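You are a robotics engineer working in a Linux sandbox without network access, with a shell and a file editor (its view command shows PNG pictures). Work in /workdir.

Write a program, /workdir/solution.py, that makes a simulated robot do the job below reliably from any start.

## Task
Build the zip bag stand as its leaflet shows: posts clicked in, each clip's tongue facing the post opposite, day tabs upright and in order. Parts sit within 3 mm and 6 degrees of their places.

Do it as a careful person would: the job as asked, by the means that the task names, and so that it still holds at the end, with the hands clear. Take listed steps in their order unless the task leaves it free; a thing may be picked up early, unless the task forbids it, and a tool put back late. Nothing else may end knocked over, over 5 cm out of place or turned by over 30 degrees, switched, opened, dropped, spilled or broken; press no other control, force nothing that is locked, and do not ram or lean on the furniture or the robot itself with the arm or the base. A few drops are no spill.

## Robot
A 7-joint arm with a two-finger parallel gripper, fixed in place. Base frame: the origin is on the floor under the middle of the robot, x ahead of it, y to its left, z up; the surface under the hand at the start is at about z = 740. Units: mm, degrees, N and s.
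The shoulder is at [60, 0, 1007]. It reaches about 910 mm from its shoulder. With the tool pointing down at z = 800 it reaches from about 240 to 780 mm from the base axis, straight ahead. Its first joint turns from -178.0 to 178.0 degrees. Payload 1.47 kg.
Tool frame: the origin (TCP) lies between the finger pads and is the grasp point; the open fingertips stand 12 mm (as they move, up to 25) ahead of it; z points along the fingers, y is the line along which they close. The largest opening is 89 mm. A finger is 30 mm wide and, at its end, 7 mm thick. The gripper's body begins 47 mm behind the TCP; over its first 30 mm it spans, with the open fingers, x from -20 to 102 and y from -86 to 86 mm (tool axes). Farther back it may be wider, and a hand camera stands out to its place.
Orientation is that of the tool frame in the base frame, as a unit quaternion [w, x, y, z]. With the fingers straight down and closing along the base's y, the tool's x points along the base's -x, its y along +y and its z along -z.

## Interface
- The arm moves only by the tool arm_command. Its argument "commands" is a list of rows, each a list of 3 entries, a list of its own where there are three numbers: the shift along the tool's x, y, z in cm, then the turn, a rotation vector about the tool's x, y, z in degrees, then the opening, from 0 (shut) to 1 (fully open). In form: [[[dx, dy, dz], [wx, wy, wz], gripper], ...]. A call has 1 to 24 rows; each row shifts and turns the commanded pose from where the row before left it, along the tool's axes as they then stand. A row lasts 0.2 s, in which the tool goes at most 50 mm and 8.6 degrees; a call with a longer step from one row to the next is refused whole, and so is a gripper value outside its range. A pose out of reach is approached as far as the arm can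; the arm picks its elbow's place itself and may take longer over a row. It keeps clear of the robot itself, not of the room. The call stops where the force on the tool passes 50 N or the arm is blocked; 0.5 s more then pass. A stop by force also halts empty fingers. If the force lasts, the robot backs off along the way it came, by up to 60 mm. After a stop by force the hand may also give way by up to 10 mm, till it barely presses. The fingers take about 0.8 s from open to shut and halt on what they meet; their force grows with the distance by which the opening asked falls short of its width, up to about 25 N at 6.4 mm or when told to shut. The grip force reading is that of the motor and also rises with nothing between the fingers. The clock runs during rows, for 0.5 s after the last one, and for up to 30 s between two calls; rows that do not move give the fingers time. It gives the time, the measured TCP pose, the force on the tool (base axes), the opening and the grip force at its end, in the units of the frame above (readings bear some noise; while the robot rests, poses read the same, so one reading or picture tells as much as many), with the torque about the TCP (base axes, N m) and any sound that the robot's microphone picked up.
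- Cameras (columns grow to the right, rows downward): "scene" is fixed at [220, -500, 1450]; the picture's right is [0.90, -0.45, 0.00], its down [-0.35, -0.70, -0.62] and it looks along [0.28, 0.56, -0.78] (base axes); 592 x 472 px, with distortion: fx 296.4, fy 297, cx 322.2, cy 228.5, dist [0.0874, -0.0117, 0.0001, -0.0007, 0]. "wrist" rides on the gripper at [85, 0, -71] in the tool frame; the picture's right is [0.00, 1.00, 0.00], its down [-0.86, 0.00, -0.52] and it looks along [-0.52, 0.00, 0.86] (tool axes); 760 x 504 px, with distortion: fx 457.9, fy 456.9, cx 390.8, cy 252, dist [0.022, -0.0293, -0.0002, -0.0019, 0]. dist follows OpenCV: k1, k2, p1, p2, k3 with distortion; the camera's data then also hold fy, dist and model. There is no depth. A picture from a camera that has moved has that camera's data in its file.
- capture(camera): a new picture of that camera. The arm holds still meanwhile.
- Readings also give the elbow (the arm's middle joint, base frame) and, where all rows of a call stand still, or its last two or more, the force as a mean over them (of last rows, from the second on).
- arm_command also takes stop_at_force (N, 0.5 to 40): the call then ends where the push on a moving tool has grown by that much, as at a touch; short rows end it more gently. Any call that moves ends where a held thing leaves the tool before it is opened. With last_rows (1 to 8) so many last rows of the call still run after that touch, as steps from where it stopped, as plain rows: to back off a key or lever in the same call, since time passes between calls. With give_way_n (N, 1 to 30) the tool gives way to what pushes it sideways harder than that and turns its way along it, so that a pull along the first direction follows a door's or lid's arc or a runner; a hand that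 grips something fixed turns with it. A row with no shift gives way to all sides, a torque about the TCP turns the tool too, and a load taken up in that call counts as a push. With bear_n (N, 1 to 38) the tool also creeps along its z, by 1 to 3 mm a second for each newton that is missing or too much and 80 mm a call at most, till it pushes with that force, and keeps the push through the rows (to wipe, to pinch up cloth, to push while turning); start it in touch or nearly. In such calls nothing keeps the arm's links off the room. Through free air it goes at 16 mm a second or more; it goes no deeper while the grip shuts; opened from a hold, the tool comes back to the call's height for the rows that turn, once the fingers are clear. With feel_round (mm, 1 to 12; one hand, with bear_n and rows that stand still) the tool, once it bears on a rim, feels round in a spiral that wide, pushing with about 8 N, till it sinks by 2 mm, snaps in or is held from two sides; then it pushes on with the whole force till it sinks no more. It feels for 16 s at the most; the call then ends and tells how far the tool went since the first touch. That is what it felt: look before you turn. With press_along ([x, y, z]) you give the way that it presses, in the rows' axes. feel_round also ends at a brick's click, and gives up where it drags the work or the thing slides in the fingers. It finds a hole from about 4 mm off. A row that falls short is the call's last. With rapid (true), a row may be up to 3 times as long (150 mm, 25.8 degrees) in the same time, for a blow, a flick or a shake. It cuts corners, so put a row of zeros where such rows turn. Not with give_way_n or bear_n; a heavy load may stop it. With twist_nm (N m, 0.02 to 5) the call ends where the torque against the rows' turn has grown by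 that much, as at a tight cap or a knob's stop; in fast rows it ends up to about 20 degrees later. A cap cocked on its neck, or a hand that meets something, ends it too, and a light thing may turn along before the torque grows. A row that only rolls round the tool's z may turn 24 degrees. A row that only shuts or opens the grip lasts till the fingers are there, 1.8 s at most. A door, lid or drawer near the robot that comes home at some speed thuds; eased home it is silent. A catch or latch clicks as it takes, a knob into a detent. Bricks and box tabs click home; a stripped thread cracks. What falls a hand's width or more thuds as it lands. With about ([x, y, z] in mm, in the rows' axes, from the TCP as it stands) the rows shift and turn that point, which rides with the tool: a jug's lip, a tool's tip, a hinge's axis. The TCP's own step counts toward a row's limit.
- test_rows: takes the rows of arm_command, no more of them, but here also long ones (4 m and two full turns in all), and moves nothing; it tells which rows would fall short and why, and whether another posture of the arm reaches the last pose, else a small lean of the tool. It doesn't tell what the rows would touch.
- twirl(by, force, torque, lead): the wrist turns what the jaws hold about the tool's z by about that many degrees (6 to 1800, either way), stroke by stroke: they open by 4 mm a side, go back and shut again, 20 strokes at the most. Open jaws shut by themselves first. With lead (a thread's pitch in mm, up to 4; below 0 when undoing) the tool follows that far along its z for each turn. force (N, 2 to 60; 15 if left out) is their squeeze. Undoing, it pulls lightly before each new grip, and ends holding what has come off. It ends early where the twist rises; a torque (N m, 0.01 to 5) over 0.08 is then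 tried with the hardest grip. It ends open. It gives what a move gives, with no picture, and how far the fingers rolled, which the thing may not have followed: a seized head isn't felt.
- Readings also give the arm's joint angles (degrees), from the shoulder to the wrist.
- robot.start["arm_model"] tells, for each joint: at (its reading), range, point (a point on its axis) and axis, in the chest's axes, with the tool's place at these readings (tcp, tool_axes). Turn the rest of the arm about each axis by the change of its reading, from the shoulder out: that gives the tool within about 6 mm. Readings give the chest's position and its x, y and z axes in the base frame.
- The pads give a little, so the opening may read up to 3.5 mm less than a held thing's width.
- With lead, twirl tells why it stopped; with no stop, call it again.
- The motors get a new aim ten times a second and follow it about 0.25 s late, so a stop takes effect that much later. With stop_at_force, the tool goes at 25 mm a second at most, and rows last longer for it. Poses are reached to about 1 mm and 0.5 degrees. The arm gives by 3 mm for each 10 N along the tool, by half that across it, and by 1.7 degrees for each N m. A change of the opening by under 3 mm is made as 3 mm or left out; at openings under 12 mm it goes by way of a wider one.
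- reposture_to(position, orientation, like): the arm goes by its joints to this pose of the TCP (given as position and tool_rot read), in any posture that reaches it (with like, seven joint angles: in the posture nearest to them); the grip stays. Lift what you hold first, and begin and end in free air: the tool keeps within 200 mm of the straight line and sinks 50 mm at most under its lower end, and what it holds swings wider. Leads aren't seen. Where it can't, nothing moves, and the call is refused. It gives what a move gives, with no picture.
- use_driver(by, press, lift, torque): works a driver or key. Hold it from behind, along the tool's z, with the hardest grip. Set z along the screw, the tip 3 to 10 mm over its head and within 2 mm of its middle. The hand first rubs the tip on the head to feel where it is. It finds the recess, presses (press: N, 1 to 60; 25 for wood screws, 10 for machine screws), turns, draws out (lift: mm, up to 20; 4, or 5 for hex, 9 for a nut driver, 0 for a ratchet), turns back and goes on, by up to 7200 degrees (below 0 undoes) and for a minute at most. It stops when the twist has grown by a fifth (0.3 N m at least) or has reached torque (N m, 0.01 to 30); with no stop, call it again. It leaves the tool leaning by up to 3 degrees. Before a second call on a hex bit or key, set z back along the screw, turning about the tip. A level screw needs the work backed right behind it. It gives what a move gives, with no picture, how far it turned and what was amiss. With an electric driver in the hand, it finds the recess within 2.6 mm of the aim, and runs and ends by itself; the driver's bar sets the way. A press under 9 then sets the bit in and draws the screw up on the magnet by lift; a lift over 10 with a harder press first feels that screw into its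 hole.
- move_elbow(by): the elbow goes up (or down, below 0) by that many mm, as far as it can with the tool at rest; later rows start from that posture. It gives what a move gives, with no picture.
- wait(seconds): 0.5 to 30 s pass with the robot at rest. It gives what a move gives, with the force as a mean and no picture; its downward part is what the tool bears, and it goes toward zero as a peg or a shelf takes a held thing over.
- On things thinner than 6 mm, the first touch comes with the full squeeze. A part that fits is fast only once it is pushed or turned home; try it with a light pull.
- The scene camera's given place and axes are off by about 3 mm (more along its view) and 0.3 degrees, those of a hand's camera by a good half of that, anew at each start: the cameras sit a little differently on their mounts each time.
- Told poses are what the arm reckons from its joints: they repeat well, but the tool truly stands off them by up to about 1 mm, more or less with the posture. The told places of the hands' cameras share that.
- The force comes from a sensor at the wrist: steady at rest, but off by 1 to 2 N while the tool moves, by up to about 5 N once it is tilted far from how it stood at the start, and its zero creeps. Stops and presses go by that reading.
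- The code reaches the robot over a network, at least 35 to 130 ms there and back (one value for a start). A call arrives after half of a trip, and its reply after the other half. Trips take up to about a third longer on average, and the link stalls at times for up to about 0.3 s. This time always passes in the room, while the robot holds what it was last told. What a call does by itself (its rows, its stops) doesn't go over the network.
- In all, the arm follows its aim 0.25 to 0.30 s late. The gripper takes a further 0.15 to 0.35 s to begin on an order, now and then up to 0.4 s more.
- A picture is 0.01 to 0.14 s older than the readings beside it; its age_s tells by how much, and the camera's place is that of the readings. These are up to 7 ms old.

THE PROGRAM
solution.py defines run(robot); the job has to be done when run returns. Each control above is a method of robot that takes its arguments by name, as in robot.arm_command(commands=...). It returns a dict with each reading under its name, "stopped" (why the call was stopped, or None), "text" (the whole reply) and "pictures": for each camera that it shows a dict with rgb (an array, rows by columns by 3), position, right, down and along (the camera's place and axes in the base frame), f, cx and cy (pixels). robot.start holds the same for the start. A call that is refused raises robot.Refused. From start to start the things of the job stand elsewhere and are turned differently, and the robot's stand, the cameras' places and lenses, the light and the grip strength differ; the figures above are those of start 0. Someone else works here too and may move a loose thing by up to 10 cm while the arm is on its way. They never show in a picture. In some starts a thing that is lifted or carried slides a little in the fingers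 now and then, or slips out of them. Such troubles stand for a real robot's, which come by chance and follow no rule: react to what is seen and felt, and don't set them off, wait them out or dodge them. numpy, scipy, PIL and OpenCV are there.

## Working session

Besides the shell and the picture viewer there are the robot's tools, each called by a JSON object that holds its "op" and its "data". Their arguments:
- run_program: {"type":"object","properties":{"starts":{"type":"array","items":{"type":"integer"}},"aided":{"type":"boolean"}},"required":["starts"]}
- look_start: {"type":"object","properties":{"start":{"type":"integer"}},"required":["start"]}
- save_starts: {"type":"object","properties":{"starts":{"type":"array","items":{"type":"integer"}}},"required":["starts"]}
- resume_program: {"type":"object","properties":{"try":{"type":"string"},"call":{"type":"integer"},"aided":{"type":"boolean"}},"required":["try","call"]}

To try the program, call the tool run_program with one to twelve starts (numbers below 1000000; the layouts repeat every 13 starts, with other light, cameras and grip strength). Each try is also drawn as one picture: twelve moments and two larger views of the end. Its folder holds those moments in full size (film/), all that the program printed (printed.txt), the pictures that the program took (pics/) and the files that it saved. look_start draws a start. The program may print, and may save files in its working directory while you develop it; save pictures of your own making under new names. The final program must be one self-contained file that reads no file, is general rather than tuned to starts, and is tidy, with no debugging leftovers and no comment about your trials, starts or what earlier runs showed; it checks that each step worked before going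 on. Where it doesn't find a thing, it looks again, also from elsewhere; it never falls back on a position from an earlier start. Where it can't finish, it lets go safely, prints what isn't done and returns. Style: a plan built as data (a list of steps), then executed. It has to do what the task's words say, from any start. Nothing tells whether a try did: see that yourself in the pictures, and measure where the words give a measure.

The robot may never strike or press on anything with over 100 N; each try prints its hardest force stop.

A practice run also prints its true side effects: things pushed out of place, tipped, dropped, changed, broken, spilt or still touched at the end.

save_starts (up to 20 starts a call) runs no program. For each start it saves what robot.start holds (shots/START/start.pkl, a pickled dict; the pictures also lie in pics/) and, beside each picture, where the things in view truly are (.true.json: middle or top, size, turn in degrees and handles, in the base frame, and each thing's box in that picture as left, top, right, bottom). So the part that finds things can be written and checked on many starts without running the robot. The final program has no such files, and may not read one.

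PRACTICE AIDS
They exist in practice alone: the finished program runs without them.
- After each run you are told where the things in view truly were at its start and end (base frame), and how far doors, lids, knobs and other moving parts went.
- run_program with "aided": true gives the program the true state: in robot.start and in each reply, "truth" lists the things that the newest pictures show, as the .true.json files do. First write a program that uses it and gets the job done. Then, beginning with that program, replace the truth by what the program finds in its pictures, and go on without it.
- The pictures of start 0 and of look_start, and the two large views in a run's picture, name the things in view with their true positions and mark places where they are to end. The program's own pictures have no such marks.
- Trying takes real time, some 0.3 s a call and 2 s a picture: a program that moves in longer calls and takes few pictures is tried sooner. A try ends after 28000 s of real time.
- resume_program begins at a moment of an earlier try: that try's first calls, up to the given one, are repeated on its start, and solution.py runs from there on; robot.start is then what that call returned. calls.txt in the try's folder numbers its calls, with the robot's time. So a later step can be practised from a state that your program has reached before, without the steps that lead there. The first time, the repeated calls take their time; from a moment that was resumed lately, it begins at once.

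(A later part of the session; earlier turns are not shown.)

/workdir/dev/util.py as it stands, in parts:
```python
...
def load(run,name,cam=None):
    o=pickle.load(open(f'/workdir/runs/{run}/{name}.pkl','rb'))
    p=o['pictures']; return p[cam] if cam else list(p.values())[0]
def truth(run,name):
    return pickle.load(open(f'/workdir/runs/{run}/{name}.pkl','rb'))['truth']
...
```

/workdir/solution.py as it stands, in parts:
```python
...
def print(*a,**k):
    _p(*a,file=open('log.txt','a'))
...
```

```bash
cd /workdir && cat src/40_world.py src/50_arm.py
```

```text
# ---------------------------------------------------------------- what is known of the table

KIT = {BASE: 1, RACK: 1, RAIL: 2, POST: 6, CLIP: 6, MON: 1, TUE: 1, WED: 1, HOLDER: 1}
USUAL_RESTS = {POST: [(0, 0), (1, 0), (1, 8), (2, 0)], MON: [(0, 6)], TUE: [(0, 6)], WED: [(0, 6)]}
WORKSPACE = np.array([[200.0, -800.0], [1100.0, 700.0]])
ROBOT_COLUMN = np.array([(60 + 95 * np.cos(a), 95 * np.sin(a), z) for a, z in grid(np.arange(0, 6.2, 0.2), range(740, 1080, 20))])


class Thing:
    """One of the kit's things. Once it is built in, seat is its pose in the base's frame."""

    def __init__(self, shape, pose):
        self.shape, self.pose, self.seat = shape, pose, None
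        self.failed_grasps = []

    @property
    def place(self):
        return self.pose[:3, 3]

    @property
    def solids(self):
        return placed(self.pose, self.shape.solids)


class Assembly:
    """The base with the parts that are built in, as one shape to fit."""

    def __init__(self, parts):
        members = [(BASE, SAME)] + [(part.shape, part.seat) for part in parts]
        for name, carry in (("solids", placed), ("edges", placed), ("tangents", turned), ("sides", turned)):
            setattr(self, name, np.vstack([carry(seat, getattr(shape, name)) for shape, seat in members]))
        self.marked = np.concatenate([shape.marked for shape, _ in members])


class Obstacles:
    """Points to keep clear of, above a floor."""

    def __init__(self, points, floor):
        self.tree, self.floor = cKDTree(points, balanced_tree=False, compact_nodes=False), floor

    def gap(self, centres, radii, enough):
        """The least gap between each set of spheres and the points, up to the gap that is enough."""
        gaps = np.full(centres.shape[:-1], float(enough))
        for radius in np.unique(radii):
            some = radii == radius
            gaps[..., some] = self.tree.query(centres[..., some, :], distance_upper_bound=radius + enough)[0] - radius
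        return gaps.min(-1, initial=enough)

    def room(self, centres, radii, enough):
        """The same, with the floor counted in."""
        return np.minimum(self.gap(centres, radii, enough), (centres[..., 2] - radii).min(-1) - self.floor)


def within(points, area):
    return ((points[..., :2] >= area[0]) & (points[..., :2] <= area[1])).all(-1)


def views_of(pose, views, count=8):
    framing = [view for view in views if view.frames(pose[:3, 3], 15)]
    return sorted(framing, key=lambda view: np.linalg.norm(view.eye - pose[:3, 3]))[:count]


def overlap(shape, pose, thing):
    """The share of a shape's surface that would lie within another thing."""
    return (outside(placed(inverse(thing.pose) @ pose, shape.skin[::5]), thing.shape.solids) < 0.7).mean()


class World:
    """The kit's things, the edges of all other things, and the walls."""

    def __init__(self):
        self.things, self.clutter, self.walls = [], np.zeros((0, 3)), np.zeros((0, 3))
        self.floor = TABLE + 160

    def all(self, shape):
        return [thing for thing in self.things if thing.shape is shape]

    @property
    def base(self):
        return self.all(BASE)[0]

    @property
    def built(self):
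        return [thing for thing in self.things if thing.seat is not None]

    def loose(self, shape):
        return [thing for thing in self.all(shape) if thing.seat is None]

    def move_base(self, pose):
        self.base.pose = pose
        for part in self.built:
            part.pose = pose @ part.seat

    def solids(self, near, without=()):
        """The blocks of the things that might hide a pose from the camera."""
        return np.vstack([NO_SOLIDS] + [thing.solids for thing in self.things if thing not in without
                                        and np.linalg.norm(thing.place - near[:3, 3]) < thing.shape.radius + 170])

    def obstacles(self, without=()):
        skins = [placed(thing.pose, thing.shape.skin) for thing in self.things if thing not in without]
        tops = np.unique(np.round(self.clutter / [4, 4, 12]), axis=0) * [4, 4, 12]
        beneath = np.unique(np.vstack([tops - depth * Z for depth in range(12, 300, 12)]), axis=0)
        return Obstacles(np.vstack([ROBOT_COLUMN, self.walls, self.clutter, beneath[beneath[:, 2] > TABLE], *skins]), self.floor)

    def map_walls(self, views):
        """Fences the table off where the green wall or the unseen begins, and wider at the height of sills."""
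        sheet = Sheet(views, TABLE, *WORKSPACE, step=5)
        green = ndimage.binary_opening(tinted(sheet.rgb, "green"), np.ones((3, 3)))
        patches, count = ndimage.label(green)
        wall = green & (np.bincount(patches.ravel(), minlength=count + 1)[patches] > 300)
        regions, _ = ndimage.label((sheet.weight > 0) & ~wall)
        table = ndimage.binary_fill_holes(regions == np.bincount(regions[regions > 0]).argmax())
        inset = ndimage.distance_transform_edt(table | (np.arange(table.shape[1]) < 24) & table[:, 24:25]) * sheet.step
        fence = []
        for distance, heights in ((0, range(740, 980, 20)), (40, range(980, 1400, 20))):
            rows, columns = np.nonzero((inset > distance) & (inset <= distance + sheet.step))
            fence += [np.c_[sheet.low + np.c_[columns, rows][::2] * sheet.step, np.full(len(rows), height)[::2]] for height in heights]
        self.walls = np.vstack(fence)

    def recognise(self, shape, pose, views, without=(), spread=RESTING):
        """Fits a shape near a pose, each way round that it might lie. The support is zero where the colours deny it."""
        views, others = views_of(pose, views), self.solids(pose, without)
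        level = placed(pose, shape.corners)[:, 2]
        best = Match(pose, 0.0)
        for double in shape.doubles:
            if abs(np.ptp(placed(pose @ double, shape.corners)[:, 2]) - np.ptp(level)) < 4:
                match = fit(shape, pose @ double, views, others, spread)
                if match.support < 0.3 and double is shape.doubles[0]:
                    break
                if match.support > max(0.4, best.support - 0.15):
                    share, dimness = colouring(shape, match.pose, views, others)
                    merit = match.support - np.nan_to_num(np.clip(dimness - 0.8, 0, 0.2) * 2)
                    if share > 0.55 and merit > best.support:
                        best = Match(match.pose, merit)
        return best

    def admit(self, shape, poses, views):
        """Takes in the best of the poses that the views confirm, till the kit's number is reached."""
        matches = [self.recognise(shape, pose, views) for pose in poses]
        for match in sorted(matches, key=lambda match: -match.support):
            if match.support > 0.52 and len(self.all(shape)) < KIT[shape]:
                if all(overlap(shape, match.pose, thing) < 0.3 for thing in self.all(shape)):
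                    self.things.append(Thing(shape, match.pose))

    def find_base(self, views, area):
        """Finds the base anew, with all that is built on it."""
        poses = [thing.pose for thing in self.all(BASE)] + proposals(BASE, raised(SAME, TABLE), views, *area, 4)
        assembly = Assembly(self.built)
        matches = [fit(assembly, pose @ turn, views_of(pose, views, 12), spread=UPRIGHT, reaches=(7, 4, 2.5, 2))
                   for pose in poses for turn in BASE.doubles]
        best = max(matches, key=lambda match: match.support, default=Match(SAME, 0))
        if best.support > 0.4:
            self.things += [] if self.all(BASE) else [Thing(BASE, best.pose)]
            self.move_base(best.pose)
        return best.support > 0.4

    def update(self, views, area, carried=None):
        """Replaces what is known of an area by what the views show."""
        earlier = [thing for thing in self.things if thing.seat is None and thing.shape is not BASE
                   and thing is not carried and within(thing.place, area)]
        self.things = [thing for thing in self.things if thing not in earlier]
        wider = area + [[-100], [100]]
        for shape, count in KIT.items():
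            self.admit(shape, [thing.pose for thing in earlier if thing.shape is shape], views)
            for rest, height in USUAL_RESTS.get(shape, [(0, 0)]):
                if len(self.all(shape)) < count:
                    self.admit(shape, proposals(shape, raised(shape.rests[rest], TABLE + height), views, *wider, 2 * count + 4), views)
        cloud = edge_cloud(views)
        cloud = cloud[within(cloud, area) & (cloud[:, 2] > TABLE + 8)]
        self.clutter = self.foreign(np.vstack([self.clutter[~within(self.clutter, area)], cloud]), carried)
        self.floor = TABLE

    def foreign(self, points, carried=None):
        """The points that belong to none of the kit's things."""
        for thing in self.things:
            if thing is not carried and len(points):
                skin = placed(thing.pose, thing.shape.skin)
                distances, nearest = cKDTree(skin[:, :2]).query(points[:, :2], distance_upper_bound=7)
                points = points[(distances > 6) | ((points[:, 2] > skin[:, 2].max() + 9) & (thing.shape is not BASE))]
        return points


# ---------------------------------------------------------------- the arm

class Setback(Exception):
    """Something did not go as planned; the step may be tried again."""


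def told_pose(reading):
    return frame(reading["position"], Rotation.from_quat(np.roll(reading["tool_rot"], -1)).as_matrix())


def angle_about(axis, start, end):
    return np.degrees(np.arctan2(np.cross(start, end) @ axis, dot(start, end) - (start @ axis) * (end @ axis)))


def two_turns(outer, inner, start, end, side):
    """The angles about two square axes that carry one vector into another; side picks one of two ways."""
    a, b = (end @ outer)[..., None], (start @ inner)[..., None]
    between = a * outer + b * inner + side[:, None] * np.sqrt(dot(end, end)[..., None] - a ** 2 - b ** 2 + 0j) * np.cross(outer, inner)
    between = np.where(between.imag == 0, between.real, np.nan)
    return angle_about(outer, between, end), angle_about(inner, start, between)


class Kinematics:
    """The arm's joints, from the model that the robot tells."""

    LINK_SHARES, LINK_RADII = np.linspace(0, 1, 6)[:, None], np.array([58.0, 58, 58, 64, 64, 64])

    def __init__(self, start):
        model = start["arm_model"]
        chest = frame(start["chest position"], np.array(start["chest axes"]).T)
        self.zero, self.tool = np.array(model["at"]), told_pose(start)
        self.points, self.axes = placed(chest, np.array(model["point"])), unit(turned(chest, np.array(model["axis"])))
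        self.shoulder, self.elbow, self.wrist = self.points[[1, 3, 5]]
        self.low, self.high = np.array(model["range"], float).T + [[4], [-4]]
        self.low[3], self.low[5], self.high[5] = 32, -45, 135
        self.span = np.linalg.norm(placed(self.joint(3, self.low[3] - self.zero[3]), self.wrist[None]) - self.shoulder)

    def joint(self, index, change):
        axes = rotation(self.axes[index], change)
        return frame(self.points[index] - axes @ self.points[index], axes)

    def forward(self, postures):
        """The tool's poses, and the centres of spheres along the forearm from wrist to elbow."""
        chain = list(itertools.accumulate((self.joint(k, postures[..., k] - self.zero[k]) for k in range(7)), np.matmul))
        wrist, elbow = placed(chain[5], self.wrist[None]), placed(chain[3], self.elbow[None])
        return chain[6] @ self.tool, wrist + self.LINK_SHARES * (elbow - wrist)

    def in_reach(self, poses):
        wrist = placed(inverse(self.tool), self.wrist[None])[0]
        shoulder = turned(np.swapaxes(poses, -1, -2), (self.shoulder - poses[..., :3, 3])[..., None, :])[..., 0, :]
        return np.hypot(np.hypot(shoulder[..., 0], shoulder[..., 1]) - np.hypot(*wrist[:2]), shoulder[..., 2] - wrist[2]) < self.span

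    @np.errstate(invalid="ignore")
    def postures(self, pose):
        """The postures that reach a pose, in closed form for each whole degree of the last joint."""
        axes, last = self.axes, np.arange(self.low[6], self.high[6]) - self.zero[6]
        chain = pose @ inverse(self.tool) @ self.joint(6, -last)
        reach = placed(chain, self.wrist[None])[:, 0] - self.shoulder
        picks = grid(np.nonzero(np.linalg.norm(reach, axis=1) < self.span)[0], (-1, 1), (-1, 1)).reshape(-1, 3)
        chain, reach, last = (values[picks[:, 0].astype(int)] for values in (chain[:, :3, :3], reach, last))
        fore, upper = self.wrist - self.elbow, self.shoulder - self.elbow
        bend = angle_about(axes[3], fore, upper)
        cosine = (fore @ fore + upper @ upper - dot(reach, reach)) / (2 * np.linalg.norm(fore) * np.linalg.norm(upper))
        elbow = bend - np.sign(bend) * np.degrees(np.arccos(cosine))
        bent = rotation(axes[3], elbow)
        wrist = two_turns(axes[4], axes[5], (reach[:, None] @ chain)[:, 0], fore - upper @ bent, picks[:, 1])
        rest = chain @ np.swapaxes(bent @ rotation(axes[4], wrist[0]) @ rotation(axes[5], wrist[1]), 1, 2)
        shoulder = two_turns(axes[0], axes[1], axes[2], rest @ axes[2], picks[:, 2])
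        roll = np.swapaxes(rotation(axes[0], shoulder[0]) @ rotation(axes[1], shoulder[1]), 1, 2) @ rest
        changes = np.stack([*shoulder, angle_about(axes[2], axes[3], roll @ axes[3]), elbow, *wrist, last], 1)
        postures = (changes + self.zero + 180) % 360 - 180
        return postures[((postures >= self.low) & (postures <= self.high)).all(1)]

    def strain(self, postures):
        """How awkward postures are: near the joints' limits, with the elbow low or the upper arm rolled."""
        margins = np.minimum(postures - self.low, self.high - postures)
        elbow = self.forward(postures)[1][:, -1, 2]
        return ((np.maximum(0, 1 - margins / 18) ** 2 @ [3, 3, 3, 1, 3, 2, 3]) + np.maximum(0, 1250 - elbow) / 150
                + 50 * (elbow < 1000) + np.abs(postures[:, [2, 4]]).sum(1) / 250)

    def column(self, pose, lift, obstacles, near):
        """The best posture at a height over a pose from which the tool can go straight down to it, and its cost."""
        upper, lower = self.postures(raised(pose, lift)), self.postures(pose)
        if len(upper) and len(lower):
            steps, nearest = cKDTree(lower).query(upper)
            costs = (self.strain(upper) + self.strain(lower)[nearest]) / 2 + (steps / 50) ** 2 + np.abs(upper - near).max(1) / 300
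            for index in np.argsort(costs)[:60:4]:
                links = self.forward(np.array([upper[index], lower[nearest[index]]]))[1]
                if costs[index] < 12 and obstacles.room(links, self.LINK_RADII, 12).min() >= 12:
                    return upper[index], costs[index]
        return None, np.inf


class Arm:
    """Moves the robot, and keeps track of the pose that it was last told to hold."""

    HOME = np.array([430.0, 0.0])

    def __init__(self, robot):
        self.robot, self.reading, self.kinematics = robot, robot.start, Kinematics(robot.start)
        self.aim, self.opening, self.mount = self.pose, self.width, SAME

    @property
    def pose(self):
        return told_pose(self.reading)

    @property
    def joints(self):
        return np.array(self.reading["joint angles"], float)

    @property
    def width(self):
        return self.reading["width"]

    def view(self, held=NO_SOLIDS):
        return View(self.robot.capture(camera="wrist")["pictures"]["wrist"], self.width, self.mount, held)

    def grip(self, width):
        self.opening = float(np.clip(width, 0, WIDEST))
        self.reading = self.robot.arm_command(commands=[[[0, 0, 0], [0, 0, 0], self.opening / WIDEST]])

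    def glide(self, target, stride=40, **guard):
        """Goes straight to a pose by strides. Returns the sounds heard; a stop leaves the aim where the tool got to."""
        start, way = self.aim, target[:3, 3] - self.aim[:3, 3]
        turn = Rotation.from_matrix(start[:3, :3].T @ target[:3, :3]).as_rotvec(degrees=True)
        count = int(max(np.linalg.norm(way) / stride, np.linalg.norm(turn) / 7)) + 1
        rows = [[(way @ start[:3, :3] @ rotation(turn, np.linalg.norm(turn) * k / count) / count / 10).tolist(),
                 (turn / count).tolist(), self.opening / WIDEST] for k in range(count)]
        rows += [] if guard else [[[0, 0, 0], [0, 0, 0], self.opening / WIDEST]]
        self.aim, heard = target, ""
        for first in range(0, len(rows), 24):
            self.reading = self.robot.arm_command(commands=rows[first:first + 24], **guard)
            heard += str(self.reading.get("heard", ""))
            if self.reading["stopped"]:
                share = (self.pose[:3, 3] - start[:3, 3]) @ way / max(way @ way, 1e-9)
                self.aim = frame(start[:3, 3] + share * way, target[:3, :3]) if guard else self.pose
                break
        return heard

    def reach(self, target, stride=40):
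        """Glides to a pose in free air and tells whether the tool got there."""
        for _ in range(2):
            self.glide(target, stride)
            distance, angle = apart(self.pose, target)
            if self.reading["stopped"] or (distance < 2.5 and angle < 1.5):
                return not self.reading["stopped"]
            self.aim = self.pose
        return False

    def clear_way(self, start, end, body, obstacles):
        """Whether the straight way between two postures keeps its distance; near its ends it may be as close as they are."""
        def spheres(count):
            poses, links = self.kinematics.forward(np.linspace(start, end, count))
            return np.concatenate([placed(poses, body[0]), links], 1)

        travel = np.linalg.norm(np.diff(spheres(9), axis=0), axis=2).max(1).sum()
        count = int(travel / 14) + 3
        room = obstacles.room(spheres(count), np.r_[body[1], Kinematics.LINK_RADII], 30)
        gone = np.linspace(0, travel, count)
        return (room >= np.minimum(28, np.minimum(room[0] + 0.15 * gone, room[-1] + 0.15 * gone[::-1]) - 2)).all()

    def waypoints(self, posture, body, obstacles):
        """Postures with room to spare above a posture and towards the middle of the workspace."""
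        pose = self.kinematics.forward(posture)[0]
        inward = np.r_[unit(self.HOME - pose[:2, 3]), 0]
        for up, back in ((60, 0), (130, 0), (50, 50), (120, 110), (220, 60), (200, 220)):
            options = self.kinematics.postures(frame(up * Z + back * inward) @ pose)
            if len(options):
                option = options[np.linalg.norm(options - posture, axis=1).argmin()]
                there, links = self.kinematics.forward(option)
                if obstacles.room(np.vstack([placed(there, body[0]), links]), np.r_[body[1], Kinematics.LINK_RADII], 30) > 22:
                    yield option

    def route(self, goal, body, obstacles, refused):
        """The shortest chain of postures from here to the goal whose legs are all clear."""
        start = self.joints
        if not refused and self.clear_way(start, goal, body, obstacles):
            return [goal]
        nodes = np.array([start, goal] + [node for near in (start, goal, (start + goal) / 2) for node in self.waypoints(near, body, obstacles)])
        lengths = np.linalg.norm((nodes[:, None] - nodes) * [1.5, 2, 1, 1.5, 0.7, 1, 0.4], axis=2) + 15
        for a, b in refused:
            lengths[np.ix_(np.abs(nodes - a).max(1) < 8, np.abs(nodes - b).max(1) < 8)] = 0
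        checked = set()
        while True:
            previous = csgraph.dijkstra(lengths, indices=0, return_predecessors=True)[1]
            if previous[1] < 0:
                raise Setback("there is no clear way")
            path = [1]
            while path[0] != 0:
                path.insert(0, previous[path[0]])
            for leg in zip(path, path[1:]):
                if leg not in checked and not self.clear_way(*nodes[list(leg)], body, obstacles):
                    lengths[leg] = 0
                    break
                checked.add(leg)
            else:
                return list(nodes[path[1:]])

    def pieces(self, start, end):
        """Cuts a leg into pieces on which the tool neither swings wide nor sinks."""
        places = self.kinematics.forward(np.linspace(start, end, 13))[0][:, :3, 3]
        swing = np.linalg.norm(places - np.linspace(places[0], places[-1], 13), axis=1).max()
        if swing < 110 and places[:, 2].min() > places[[0, -1], 2].min() - 25:
            return [end]
        return self.pieces(start, (start + end) / 2) + self.pieces((start + end) / 2, end)

    def travel(self, target, posture, body, obstacles):
        """Goes by the joints to a pose in the given posture, around the obstacles."""
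        refused = []
        for _ in range(5):
            try:
                for node in self.route(posture, body, obstacles, refused):
                    leg = (self.joints, node)
                    for piece in self.pieces(*leg):
                        self.jump(target if np.array_equal(piece, posture) else self.kinematics.forward(piece)[0], piece)
                return
            except self.robot.Refused:
                refused.append(leg)
        raise Setback("the arm finds no way there")

    def jump(self, target, posture):
        quaternion = np.roll(Rotation.from_matrix(target[:3, :3]).as_quat(), 1)
        self.reading = self.robot.reposture_to(position=target[:3, 3].tolist(), orientation=quaternion.tolist(), like=posture.tolist())
        self.aim = self.pose if self.reading["stopped"] else target
        if self.reading["stopped"]:
            raise Setback(self.reading["stopped"])
```

```bash
cd /workdir && cat dev/lib.py dev/t2.py dev/util.py; ls runs runs/005_start1 runs/005_start1/pics | head -100
```

```text
import sys,glob,json,pickle,time,os
os.environ.setdefault('OMP_NUM_THREADS','1'); os.environ.setdefault('OPENBLAS_NUM_THREADS','1')
sys.path.insert(0,'/workdir/dev')
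for _f in sorted(glob.glob('/workdir/src/*.py')): exec(compile(open(_f).read(),_f,'exec'))
from util import grid as tile, zoom
np.set_printoptions(suppress=True,linewidth=170,precision=2)
BY={0:-150,1:-50,2:-250,3:-250,4:-150,5:-250,6:-150,7:-50,8:-150,9:-150,10:-150,11:-100,12:-100}
MOUNTS_=json.load(open('/workdir/dev/mounts.json'))
def runname(i): return '004_start0' if i==0 else f'005_start{i}'
def loadpic(f):
    p=json.load(open(f[:-4]+'.json')); p['rgb']=cv2.imread(f)[...,::-1].copy(); return p
def runviews(i,cal=True):
    m=twist(np.array(MOUNTS_[str(i)])) if cal else SAME
    return [View(loadpic(f),88.8,m) for f in sorted(glob.glob(f'/workdir/runs/{runname(i)}/pics/*_wrist.png'))[1:]]
def truthof(i): return json.load(open(f'/workdir/runs/{runname(i)}/truth.json'))
def wire(im,view,solids,col=(0,0,255)):
    for c in solids:
        uv=view.project(c)
        for f in FACES: cv2.polylines(im,[np.int32(uv[f]*16)],True,col,1,cv2.LINE_AA,4)
    return im
def dots(im,view,shape,pose,others=NO_SOLIDS,col=(0,0,255)):
    s,o=visible_edges(shape,pose,view,others)
    for u,k in zip(view.project(placed(pose,shape.edges[s])),o): cv2.circle(im,tuple(np.int32(u*16)),12,col if k else (255,255,0),-1,cv2.LINE_AA,4)
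    return im
def bgr(v): return v.rgb[...,::-1].copy()
def yawof(T): return np.degrees(np.arctan2(T[1,0],T[0,0]))
from lib import *
LOW,HIGH=np.array([230,-680.]),np.array([1000,520.])
NAMES={'post':'white post','rail':'grey rail','clip':'green bag clip','MON tab':'yellow day','TUE tab':'red day','WED tab':'blue day','base':'xx','post rack':'xx','tab holder':'xx'}
def near(V,T,n=8):
    c=T[:3,3]; V=[v for v in V if v.frames(c[None],20)[0]]
    return sorted(V,key=lambda v:np.linalg.norm(v.eye-c))[:n]
for i in map(int,sys.argv[1:]):
    t0=time.process_time(); V=runviews(i)[:24]; TR=truthof(i); [v.field for v in V]
    print('== start',i,'load %.1f'%(time.process_time()-t0),'grain',np.mean([v.grain for v in V]).round(2))
    for shape,rest,h,n in [(BASE,0,0,2),(RACK,0,0,2),(HOLDER,0,0,3),(RAIL,0,0,5),(POST,0,0,10),(POST,1,0,3),(POST,1,8,3),(CLIP,0,0,8),(MON,0,6,2),(TUE,0,6,2),(WED,0,6,2)]:
        t0=time.process_time(); P=proposals(shape,raised(shape.rests[rest],TABLE+h),V,LOW,HIGH,n); t1=time.process_time()
        out=[]
        for T in P:
            vs=near(V,T)
            Ds=[SAME]+([spin(Y,180)] if shape is POST and rest==0 else [spin(Z,a) for a in (90,180,270)] if shape is CLIP else [HALF_TURN] if shape is BASE else [])
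            ms=sorted([fit(shape,T@D,vs) for D in Ds],key=lambda m:-m.support); m=ms[0]
            col=colouring(shape,m.pose,vs)
            tr=[t for t in TR if NAMES[shape.name] in t['name'] and np.linalg.norm(m.pose[:3,3]-t['centre'])<15]
            out.append('   %s sup %.2f (%.2f) tint %.2f dim %.2f pos %s yaw %.1f tilt %.1f moved %.1f'%('T' if tr else '-',m.support,ms[1].support if len(ms)>1 else 0,*col,m.pose[:3,3].round(1),yawof(m.pose),np.degrees(np.arccos(m.pose[2,2])),apart(m.pose,T)[0])+(' err %s %.1f'%((m.pose[:3,3]-tr[0]['centre']).round(1),(yawof(m.pose)-tr[0]['yaw']+180)%360-180) if tr else ''))
        print(shape.name,rest,h,'search %.2f fit %.2f'%(t1-t0,time.process_time()-t1)); print('\n'.join(out))
import pickle,numpy as np,cv2,json
def load(run,name,cam=None):
    o=pickle.load(open(f'/workdir/runs/{run}/{name}.pkl','rb'))
    p=o['pictures']; return p[cam] if cam else list(p.values())[0]
def truth(run,name):
    return pickle.load(open(f'/workdir/runs/{run}/{name}.pkl','rb'))['truth']
def bgr(p): return np.ascontiguousarray(p['rgb'][...,::-1])
def KD(p): return np.array([[p['f'],0,p['cx']],[0,p.get('fy',p['f']),p['cy']],[0,0,1.]]),np.array(p.get('dist',np.zeros(5)),float)
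def proj(p,X):
    K,D=KD(p); R=np.array([p['right'],p['down'],p['along']])
    Xc=(np.array(X,float).reshape(-1,3)-p['position'])@R.T
    return cv2.projectPoints(Xc,np.zeros(3),np.zeros(3),K,D)[0].reshape(-1,2)
def ray(p,uv):
    K,D=KD(p); R=np.array([p['right'],p['down'],p['along']])
    n=cv2.undistortPoints(np.array(uv,float).reshape(-1,1,2),K,D).reshape(-1,2)
    d=np.c_[n,np.ones(len(n))]@R; return d/np.linalg.norm(d,axis=1,keepdims=True)
def onz(p,uv,z):
    d=ray(p,uv); return p['position']+d*((z-p['position'][2])/d[:,2])[:,None]
def tri(obs):
    A=np.zeros((3,3));b=np.zeros(3)
    for p,uv in obs:
        d=ray(p,uv)[0];M=np.eye(3)-np.outer(d,d);A+=M;b+=M@p['position']
    X=np.linalg.solve(A,b); return X,[np.round(proj(p,X)[0]-uv,1) for p,uv in obs]
def grid(ims,n):
    h=max(i.shape[0] for i in ims);w=max(i.shape[1] for i in ims)
    ims=[cv2.copyMakeBorder(i,0,h-i.shape[0],0,w-i.shape[1],0) for i in ims]
    while len(ims)%n: ims.append(np.zeros_like(ims[0]))
    return np.vstack([np.hstack(ims[i:i+n]) for i in range(0,len(ims),n)])
def zoom(im,c,r,s):
    M=np.array([[s,0,s*(r-c[0])],[0,s,s*(r-c[1])]],float)
    return cv2.warpAffine(im,M,(int(2*r*s),int(2*r*s)),flags=cv2.INTER_CUBIC)
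runs:
002_start0
003_start0
004_start0
005_start1
005_start10
005_start11
005_start12
005_start2
005_start3
005_start4
005_start5
005_start6
005_start7
005_start8
005_start9
006_start0
007_start0

runs/005_start1:
calls.txt
film
film.png
log.txt
pics
printed.txt
solution.py
truth.json

runs/005_start1/pics:
000_scene.json
000_scene.png
000_wrist.json
000_wrist.png
003_wrist.json
003_wrist.png
006_wrist.json
006_wrist.png
008_wrist.json
008_wrist.png
010_wrist.json
010_wrist.png
012_wrist.json
012_wrist.png
015_wrist.json
015_wrist.png
017_wrist.json
017_wrist.png
019_wrist.json
019_wrist.png
021_wrist.json
021_wrist.png
024_wrist.json
024_wrist.png
026_wrist.json
026_wrist.png
028_wrist.json
028_wrist.png
030_wrist.json
030_wrist.png
033_wrist.json
033_wrist.png
035_wrist.json
035_wrist.png
037_wrist.json
037_wrist.png
039_wrist.json
039_wrist.png
042_wrist.json
042_wrist.png
044_wrist.json
044_wrist.png
046_wrist.json
046_wrist.png
049_wrist.json
049_wrist.png
051_wrist.json
051_wrist.png
053_wrist.json
053_wrist.png
056_wrist.json
056_wrist.png
058_wrist.json
058_wrist.png
061_wrist.json
061_wrist.png
064_wrist.json
064_wrist.png
066_wrist.json
066_wrist.png
068_wrist.json
068_wrist.png
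071_wrist.json
071_wrist.png
073_wrist.json
073_wrist.png
075_wrist.json
075_wrist.png
```

View /workdir/start0/pics/000_scene.png

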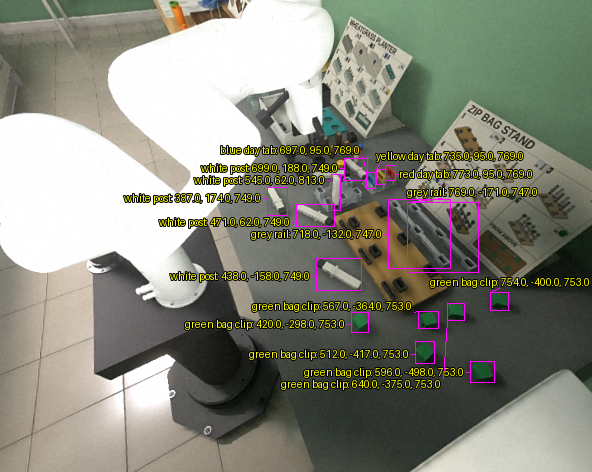

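View /workdir/tmp/og0.png

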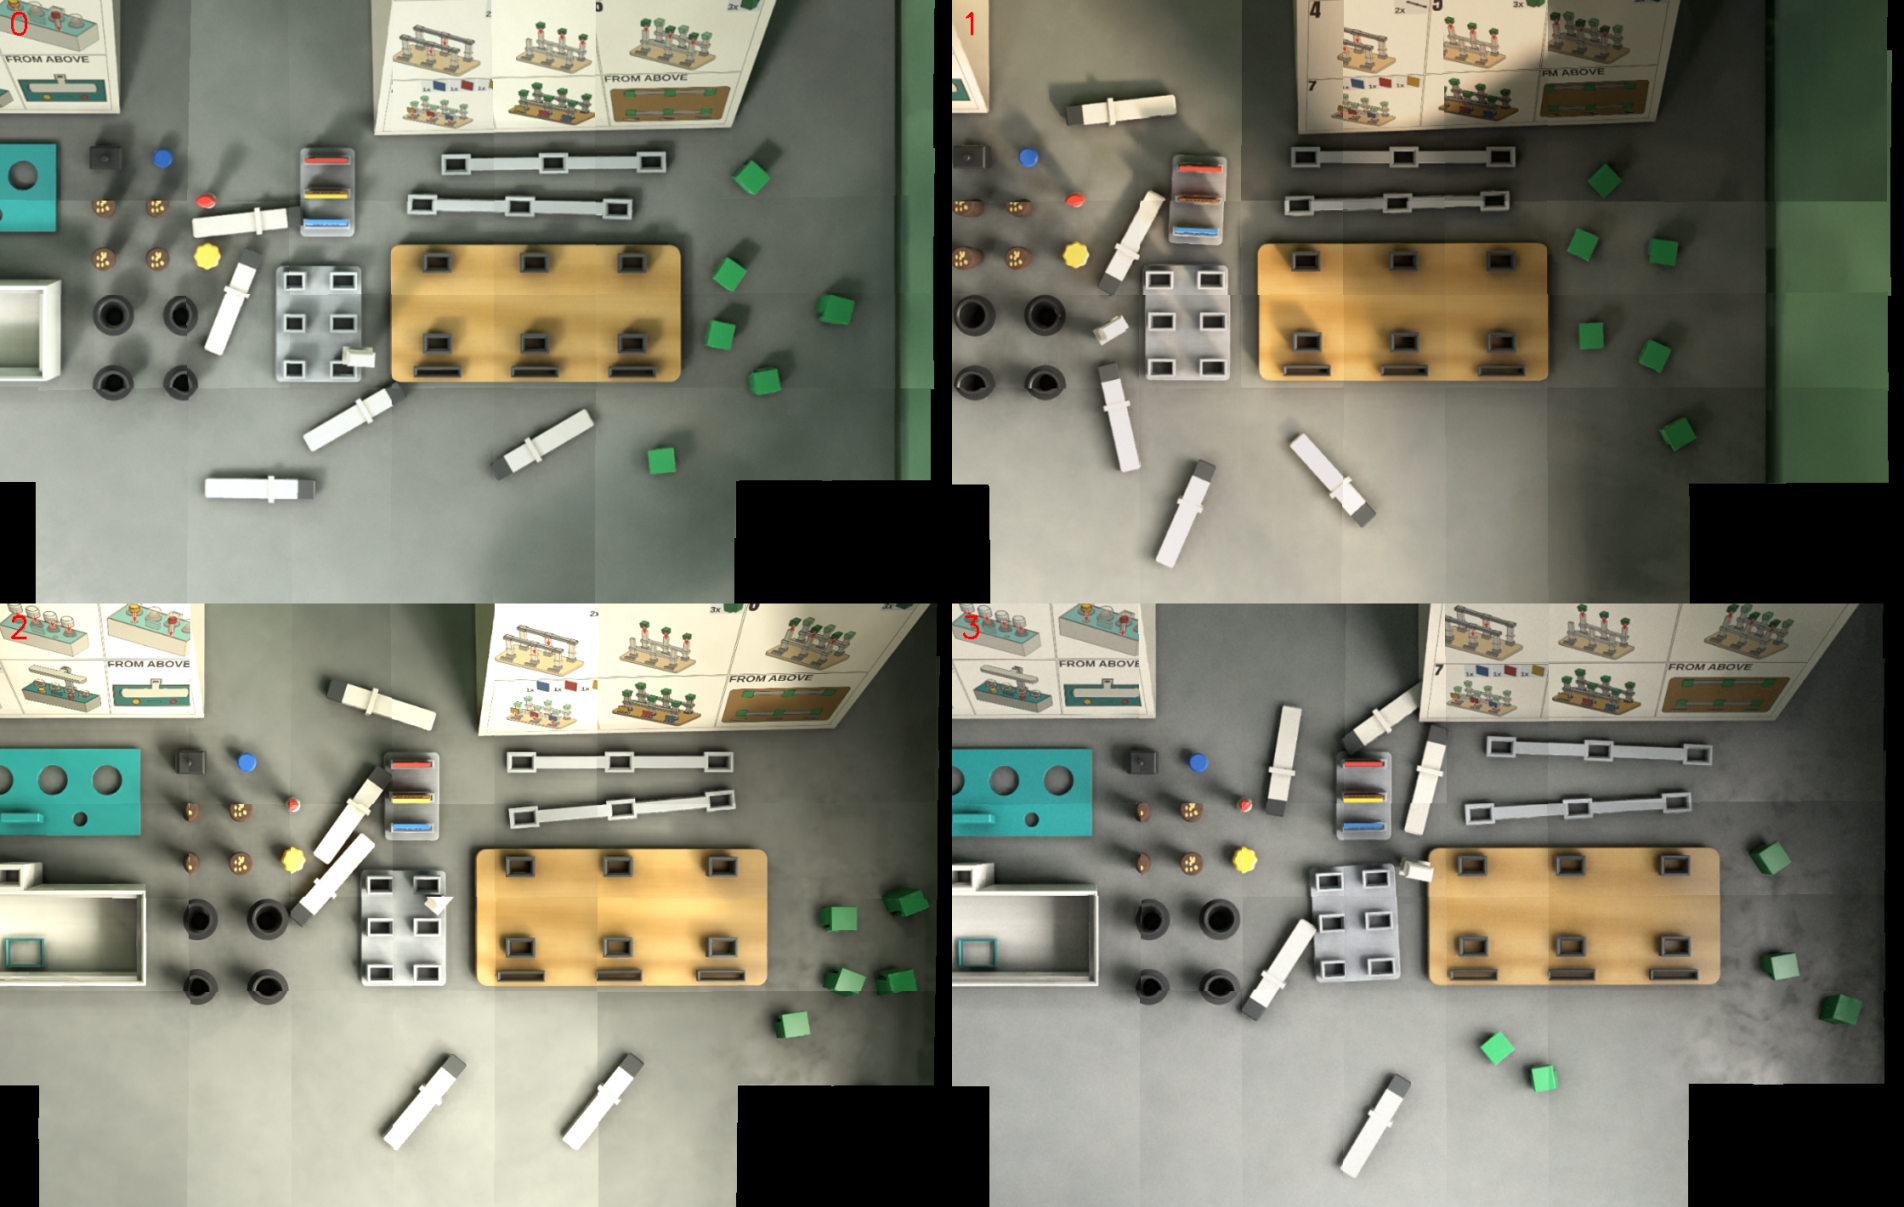

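```bash
cd /workdir && cat dev/e3.py dev/base.py; cat dev/ortho.py; python3 -c "
import json;[print(t) for t in json.load(open('runs/005_start2/truth.json'))[:6]]"; cat runs/005_start1/calls.txt | head -20
```

```text
import json
def run(robot):
    a=Arm(robot); T={}
    def snap():
        o=robot.capture(camera='wrist')
        for t in o['truth']: T[(t['name'],tuple(t['centre']))]=t
    R=down(180,-31.07)
    ys=[-280,-160,-40,80,200,320]
    first=True
    a.go([a.p[0],a.p[1],1080])
    for i,x in enumerate([450,560,670,780]):
        for y in (ys if i%2==0 else ys[::-1]):
            c=np.array([x,y,1170.])
            if first: jump(a,c-R@CAM,R); first=False
            else: a.camat(c,R)
            snap()
    b=[t for t in T.values() if 'base' in t['name']]
    by=b[0]['centre'][1] if b else -150
    for yaw,tilt,d in [(180,0,300),(180,-30,300),(90,10,320),(90,35,300),(30,25,300),(-30,25,300),(-90,10,320),(-90,35,300)]:
        p,R=view([590,by,765],d,yaw,tilt)
        if jump(a,p,R): snap()
    json.dump(list(T.values()),open('truth.json','w'))
    print(len(T))
import numpy as np, cv2, pickle, os, time
from scipy.spatial.transform import Rotation as Rot
def quat2R(q):
    return Rot.from_quat([q[1],q[2],q[3],q[0]]).as_matrix()
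def R2quat(R):
    x,y,z,w=Rot.from_matrix(R).as_quat(); return [w,x,y,z]
def rot(axis,deg):
    a=np.array(axis,float); return Rot.from_rotvec(a/np.linalg.norm(a)*np.radians(deg)).as_matrix()
DOWN=np.array([[-1,0,0],[0,1,0],[0,0,-1.]])
def down(yaw=0,pitch=0):
    return rot([0,0,1],yaw)@rot([0,1,0],-pitch)@DOWN
CAM=np.array([85,0,-71.])
class Arm:
    def __init__(s,robot):
        s.r=robot; s.last=robot.start; s.g=1.0; s.n=0; s.cp=s.p; s.cR=s.R
    @property
    def p(s): return np.array(s.last['position'],float)
    @property
    def R(s): return quat2R(s.last['tool_rot'])
    def rows(s,p0,R0,p,R,g,step=45,turn=8):
        rv=Rot.from_matrix(R0.T@R).as_rotvec()
        n=max(1,int(np.ceil(max(np.linalg.norm(p-p0)/step,np.degrees(np.linalg.norm(rv))/turn))))
        out=[];Rc=R0
        for i in range(n):
            out.append([(Rc.T@(p-p0)/n/10).tolist(),(np.degrees(rv)/n).tolist(),g])
            Rc=Rc@Rot.from_rotvec(rv/n).as_matrix()
        return out
    def go(s,p,R=None,g=None,step=45,turn=8,**kw):
        p=np.array(p,float); R=s.cR if R is None else R
        if g is not None: s.g=g
        rows=s.rows(s.cp,s.cR,p,R,s.g,step,turn)
        for i in range(0,len(rows),24):
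            s.last=s.r.arm_command(commands=rows[i:i+24],**kw)
            if s.last['stopped']: break
        s.cp,s.cR=(s.p,s.R) if s.last['stopped'] else (p,R)
        print('go',p.round(1),'->',s.p,'angerr %.2f'%np.degrees(Rot.from_matrix(s.R.T@R).magnitude()),s.last['stopped'],'F',s.last['wrist_force'],'w',s.last['width'],'q',s.last['joint angles'],'t',s.last['time_s'])
        return s.last
    def grip(s,g):
        s.g=g; s.last=s.r.arm_command(commands=[[[0,0,0],[0,0,0],g]])
        print('grip',g,s.last['width'],s.last['gripper_force'],s.last['wrist_force'],s.last['stopped'])
    def snap(s,name,cam='wrist'):
        o=s.r.capture(camera=cam)
        pickle.dump(o,open(name+'.pkl','wb'))
        return o
    def camat(s,c,R,**kw):
        return s.go(np.array(c,float)-R@CAM,R,**kw)
import sys; sys.path.insert(0,'/workdir/dev')
from measure import *
mounts=json.load(open('/workdir/dev/mounts.json'))
def ortho(i,z=748,res=1.0):
    V=runviews(runname(i))[:24]
    xs=np.arange(960,250,-res); ys=np.arange(480,-640,-res)
    X,Y=np.meshgrid(xs,ys,indexing='ij'); P=np.stack([X,Y,np.full_like(X,z)],-1).reshape(-1,3)
    best=np.full(len(P),1e9); out=np.zeros((len(P),3),np.uint8)
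    for v in V:
        v.pose=v.told@twist(np.array(mounts[str(i)]))
        uv=v.project(P); ok=v.inside(uv)&((uv[:,1]<310)|(np.abs(uv[:,0]-385)<120))
        d=np.linalg.norm(P[:,:2]-v.pose[:2,3],axis=1); k=ok&(d<best)
        im=cv2.remap(v.rgb,uv.reshape(X.shape+(2,)).astype(np.float32),None,cv2.INTER_LINEAR).reshape(-1,3)
        out[k]=im[k]; best[k]=d[k]
    return out.reshape(X.shape+(3,))[...,::-1].copy()
if __name__=='__main__':
    for i in range(13):
        im=ortho(i); cv2.putText(im,str(i),(10,40),0,1.2,(0,0,255),2); cv2.imwrite(f'/workdir/tmp/o{i}.png',im)
    for k in range(0,13,4):
        cv2.imwrite(f'/workdir/tmp/og{k//4}.png',cv2.resize(grid([cv2.imread(f'/workdir/tmp/o{i}.png') for i in range(k,min(13,k+4))],2),None,fx=.85,fy=.85,interpolation=cv2.INTER_AREA))
{'name': 'grey rail', 'centre': [720.0, -252.0, 747.0], 'size': [264.0, 24.0, 14.0], 'yaw': -85.0, 'tilt': 0, 'foot_top_z': [740.0, 754.0]}
{'name': 'grey rail', 'centre': [775.0, -250.0, 747.0], 'size': [264.0, 24.0, 14.0], 'yaw': -90.0, 'tilt': 0, 'foot_top_z': [740.0, 754.0]}
{'name': 'green bag clip', 'centre': [517.0, -569.0, 753.0], 'size': [29.0, 27.0, 27.0], 'yaw': 101.0, 'tilt': 0, 'foot_top_z': [740.0, 767.0]}
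{'name': 'green bag clip', 'centre': [517.0, -510.0, 753.0], 'size': [29.0, 27.0, 27.0], 'yaw': 69.0, 'tilt': 0, 'foot_top_z': [740.0, 767.0]}
{'name': 'green bag clip', 'centre': [609.0, -581.0, 753.0], 'size': [29.0, 27.0, 27.0], 'yaw': -68.0, 'tilt': 0, 'foot_top_z': [740.0, 767.0]}
{'name': 'green bag clip', 'centre': [589.0, -503.0, 753.0], 'size': [29.0, 27.0, 27.0], 'yaw': -90.0, 'tilt': 0, 'foot_top_z': [740.0, 767.0]}
1 1.2 s arm_command
2 4.1 s reposture_to
3 4.3 s capture
4 5.7 s arm_command
5 5.8 s capture
6 7.2 s arm_command
7 7.4 s capture
8 8.8 s arm_command
9 8.9 s capture
10 10.2 s arm_command
11 10.3 s capture
12 11.5 s arm_command
13 11.7 s capture
14 13.1 s arm_command
15 13.2 s capture
16 14.5 s arm_command
17 14.6 s capture
18 15.9 s arm_command
19 16.0 s capture
20 17.2 s arm_command
```

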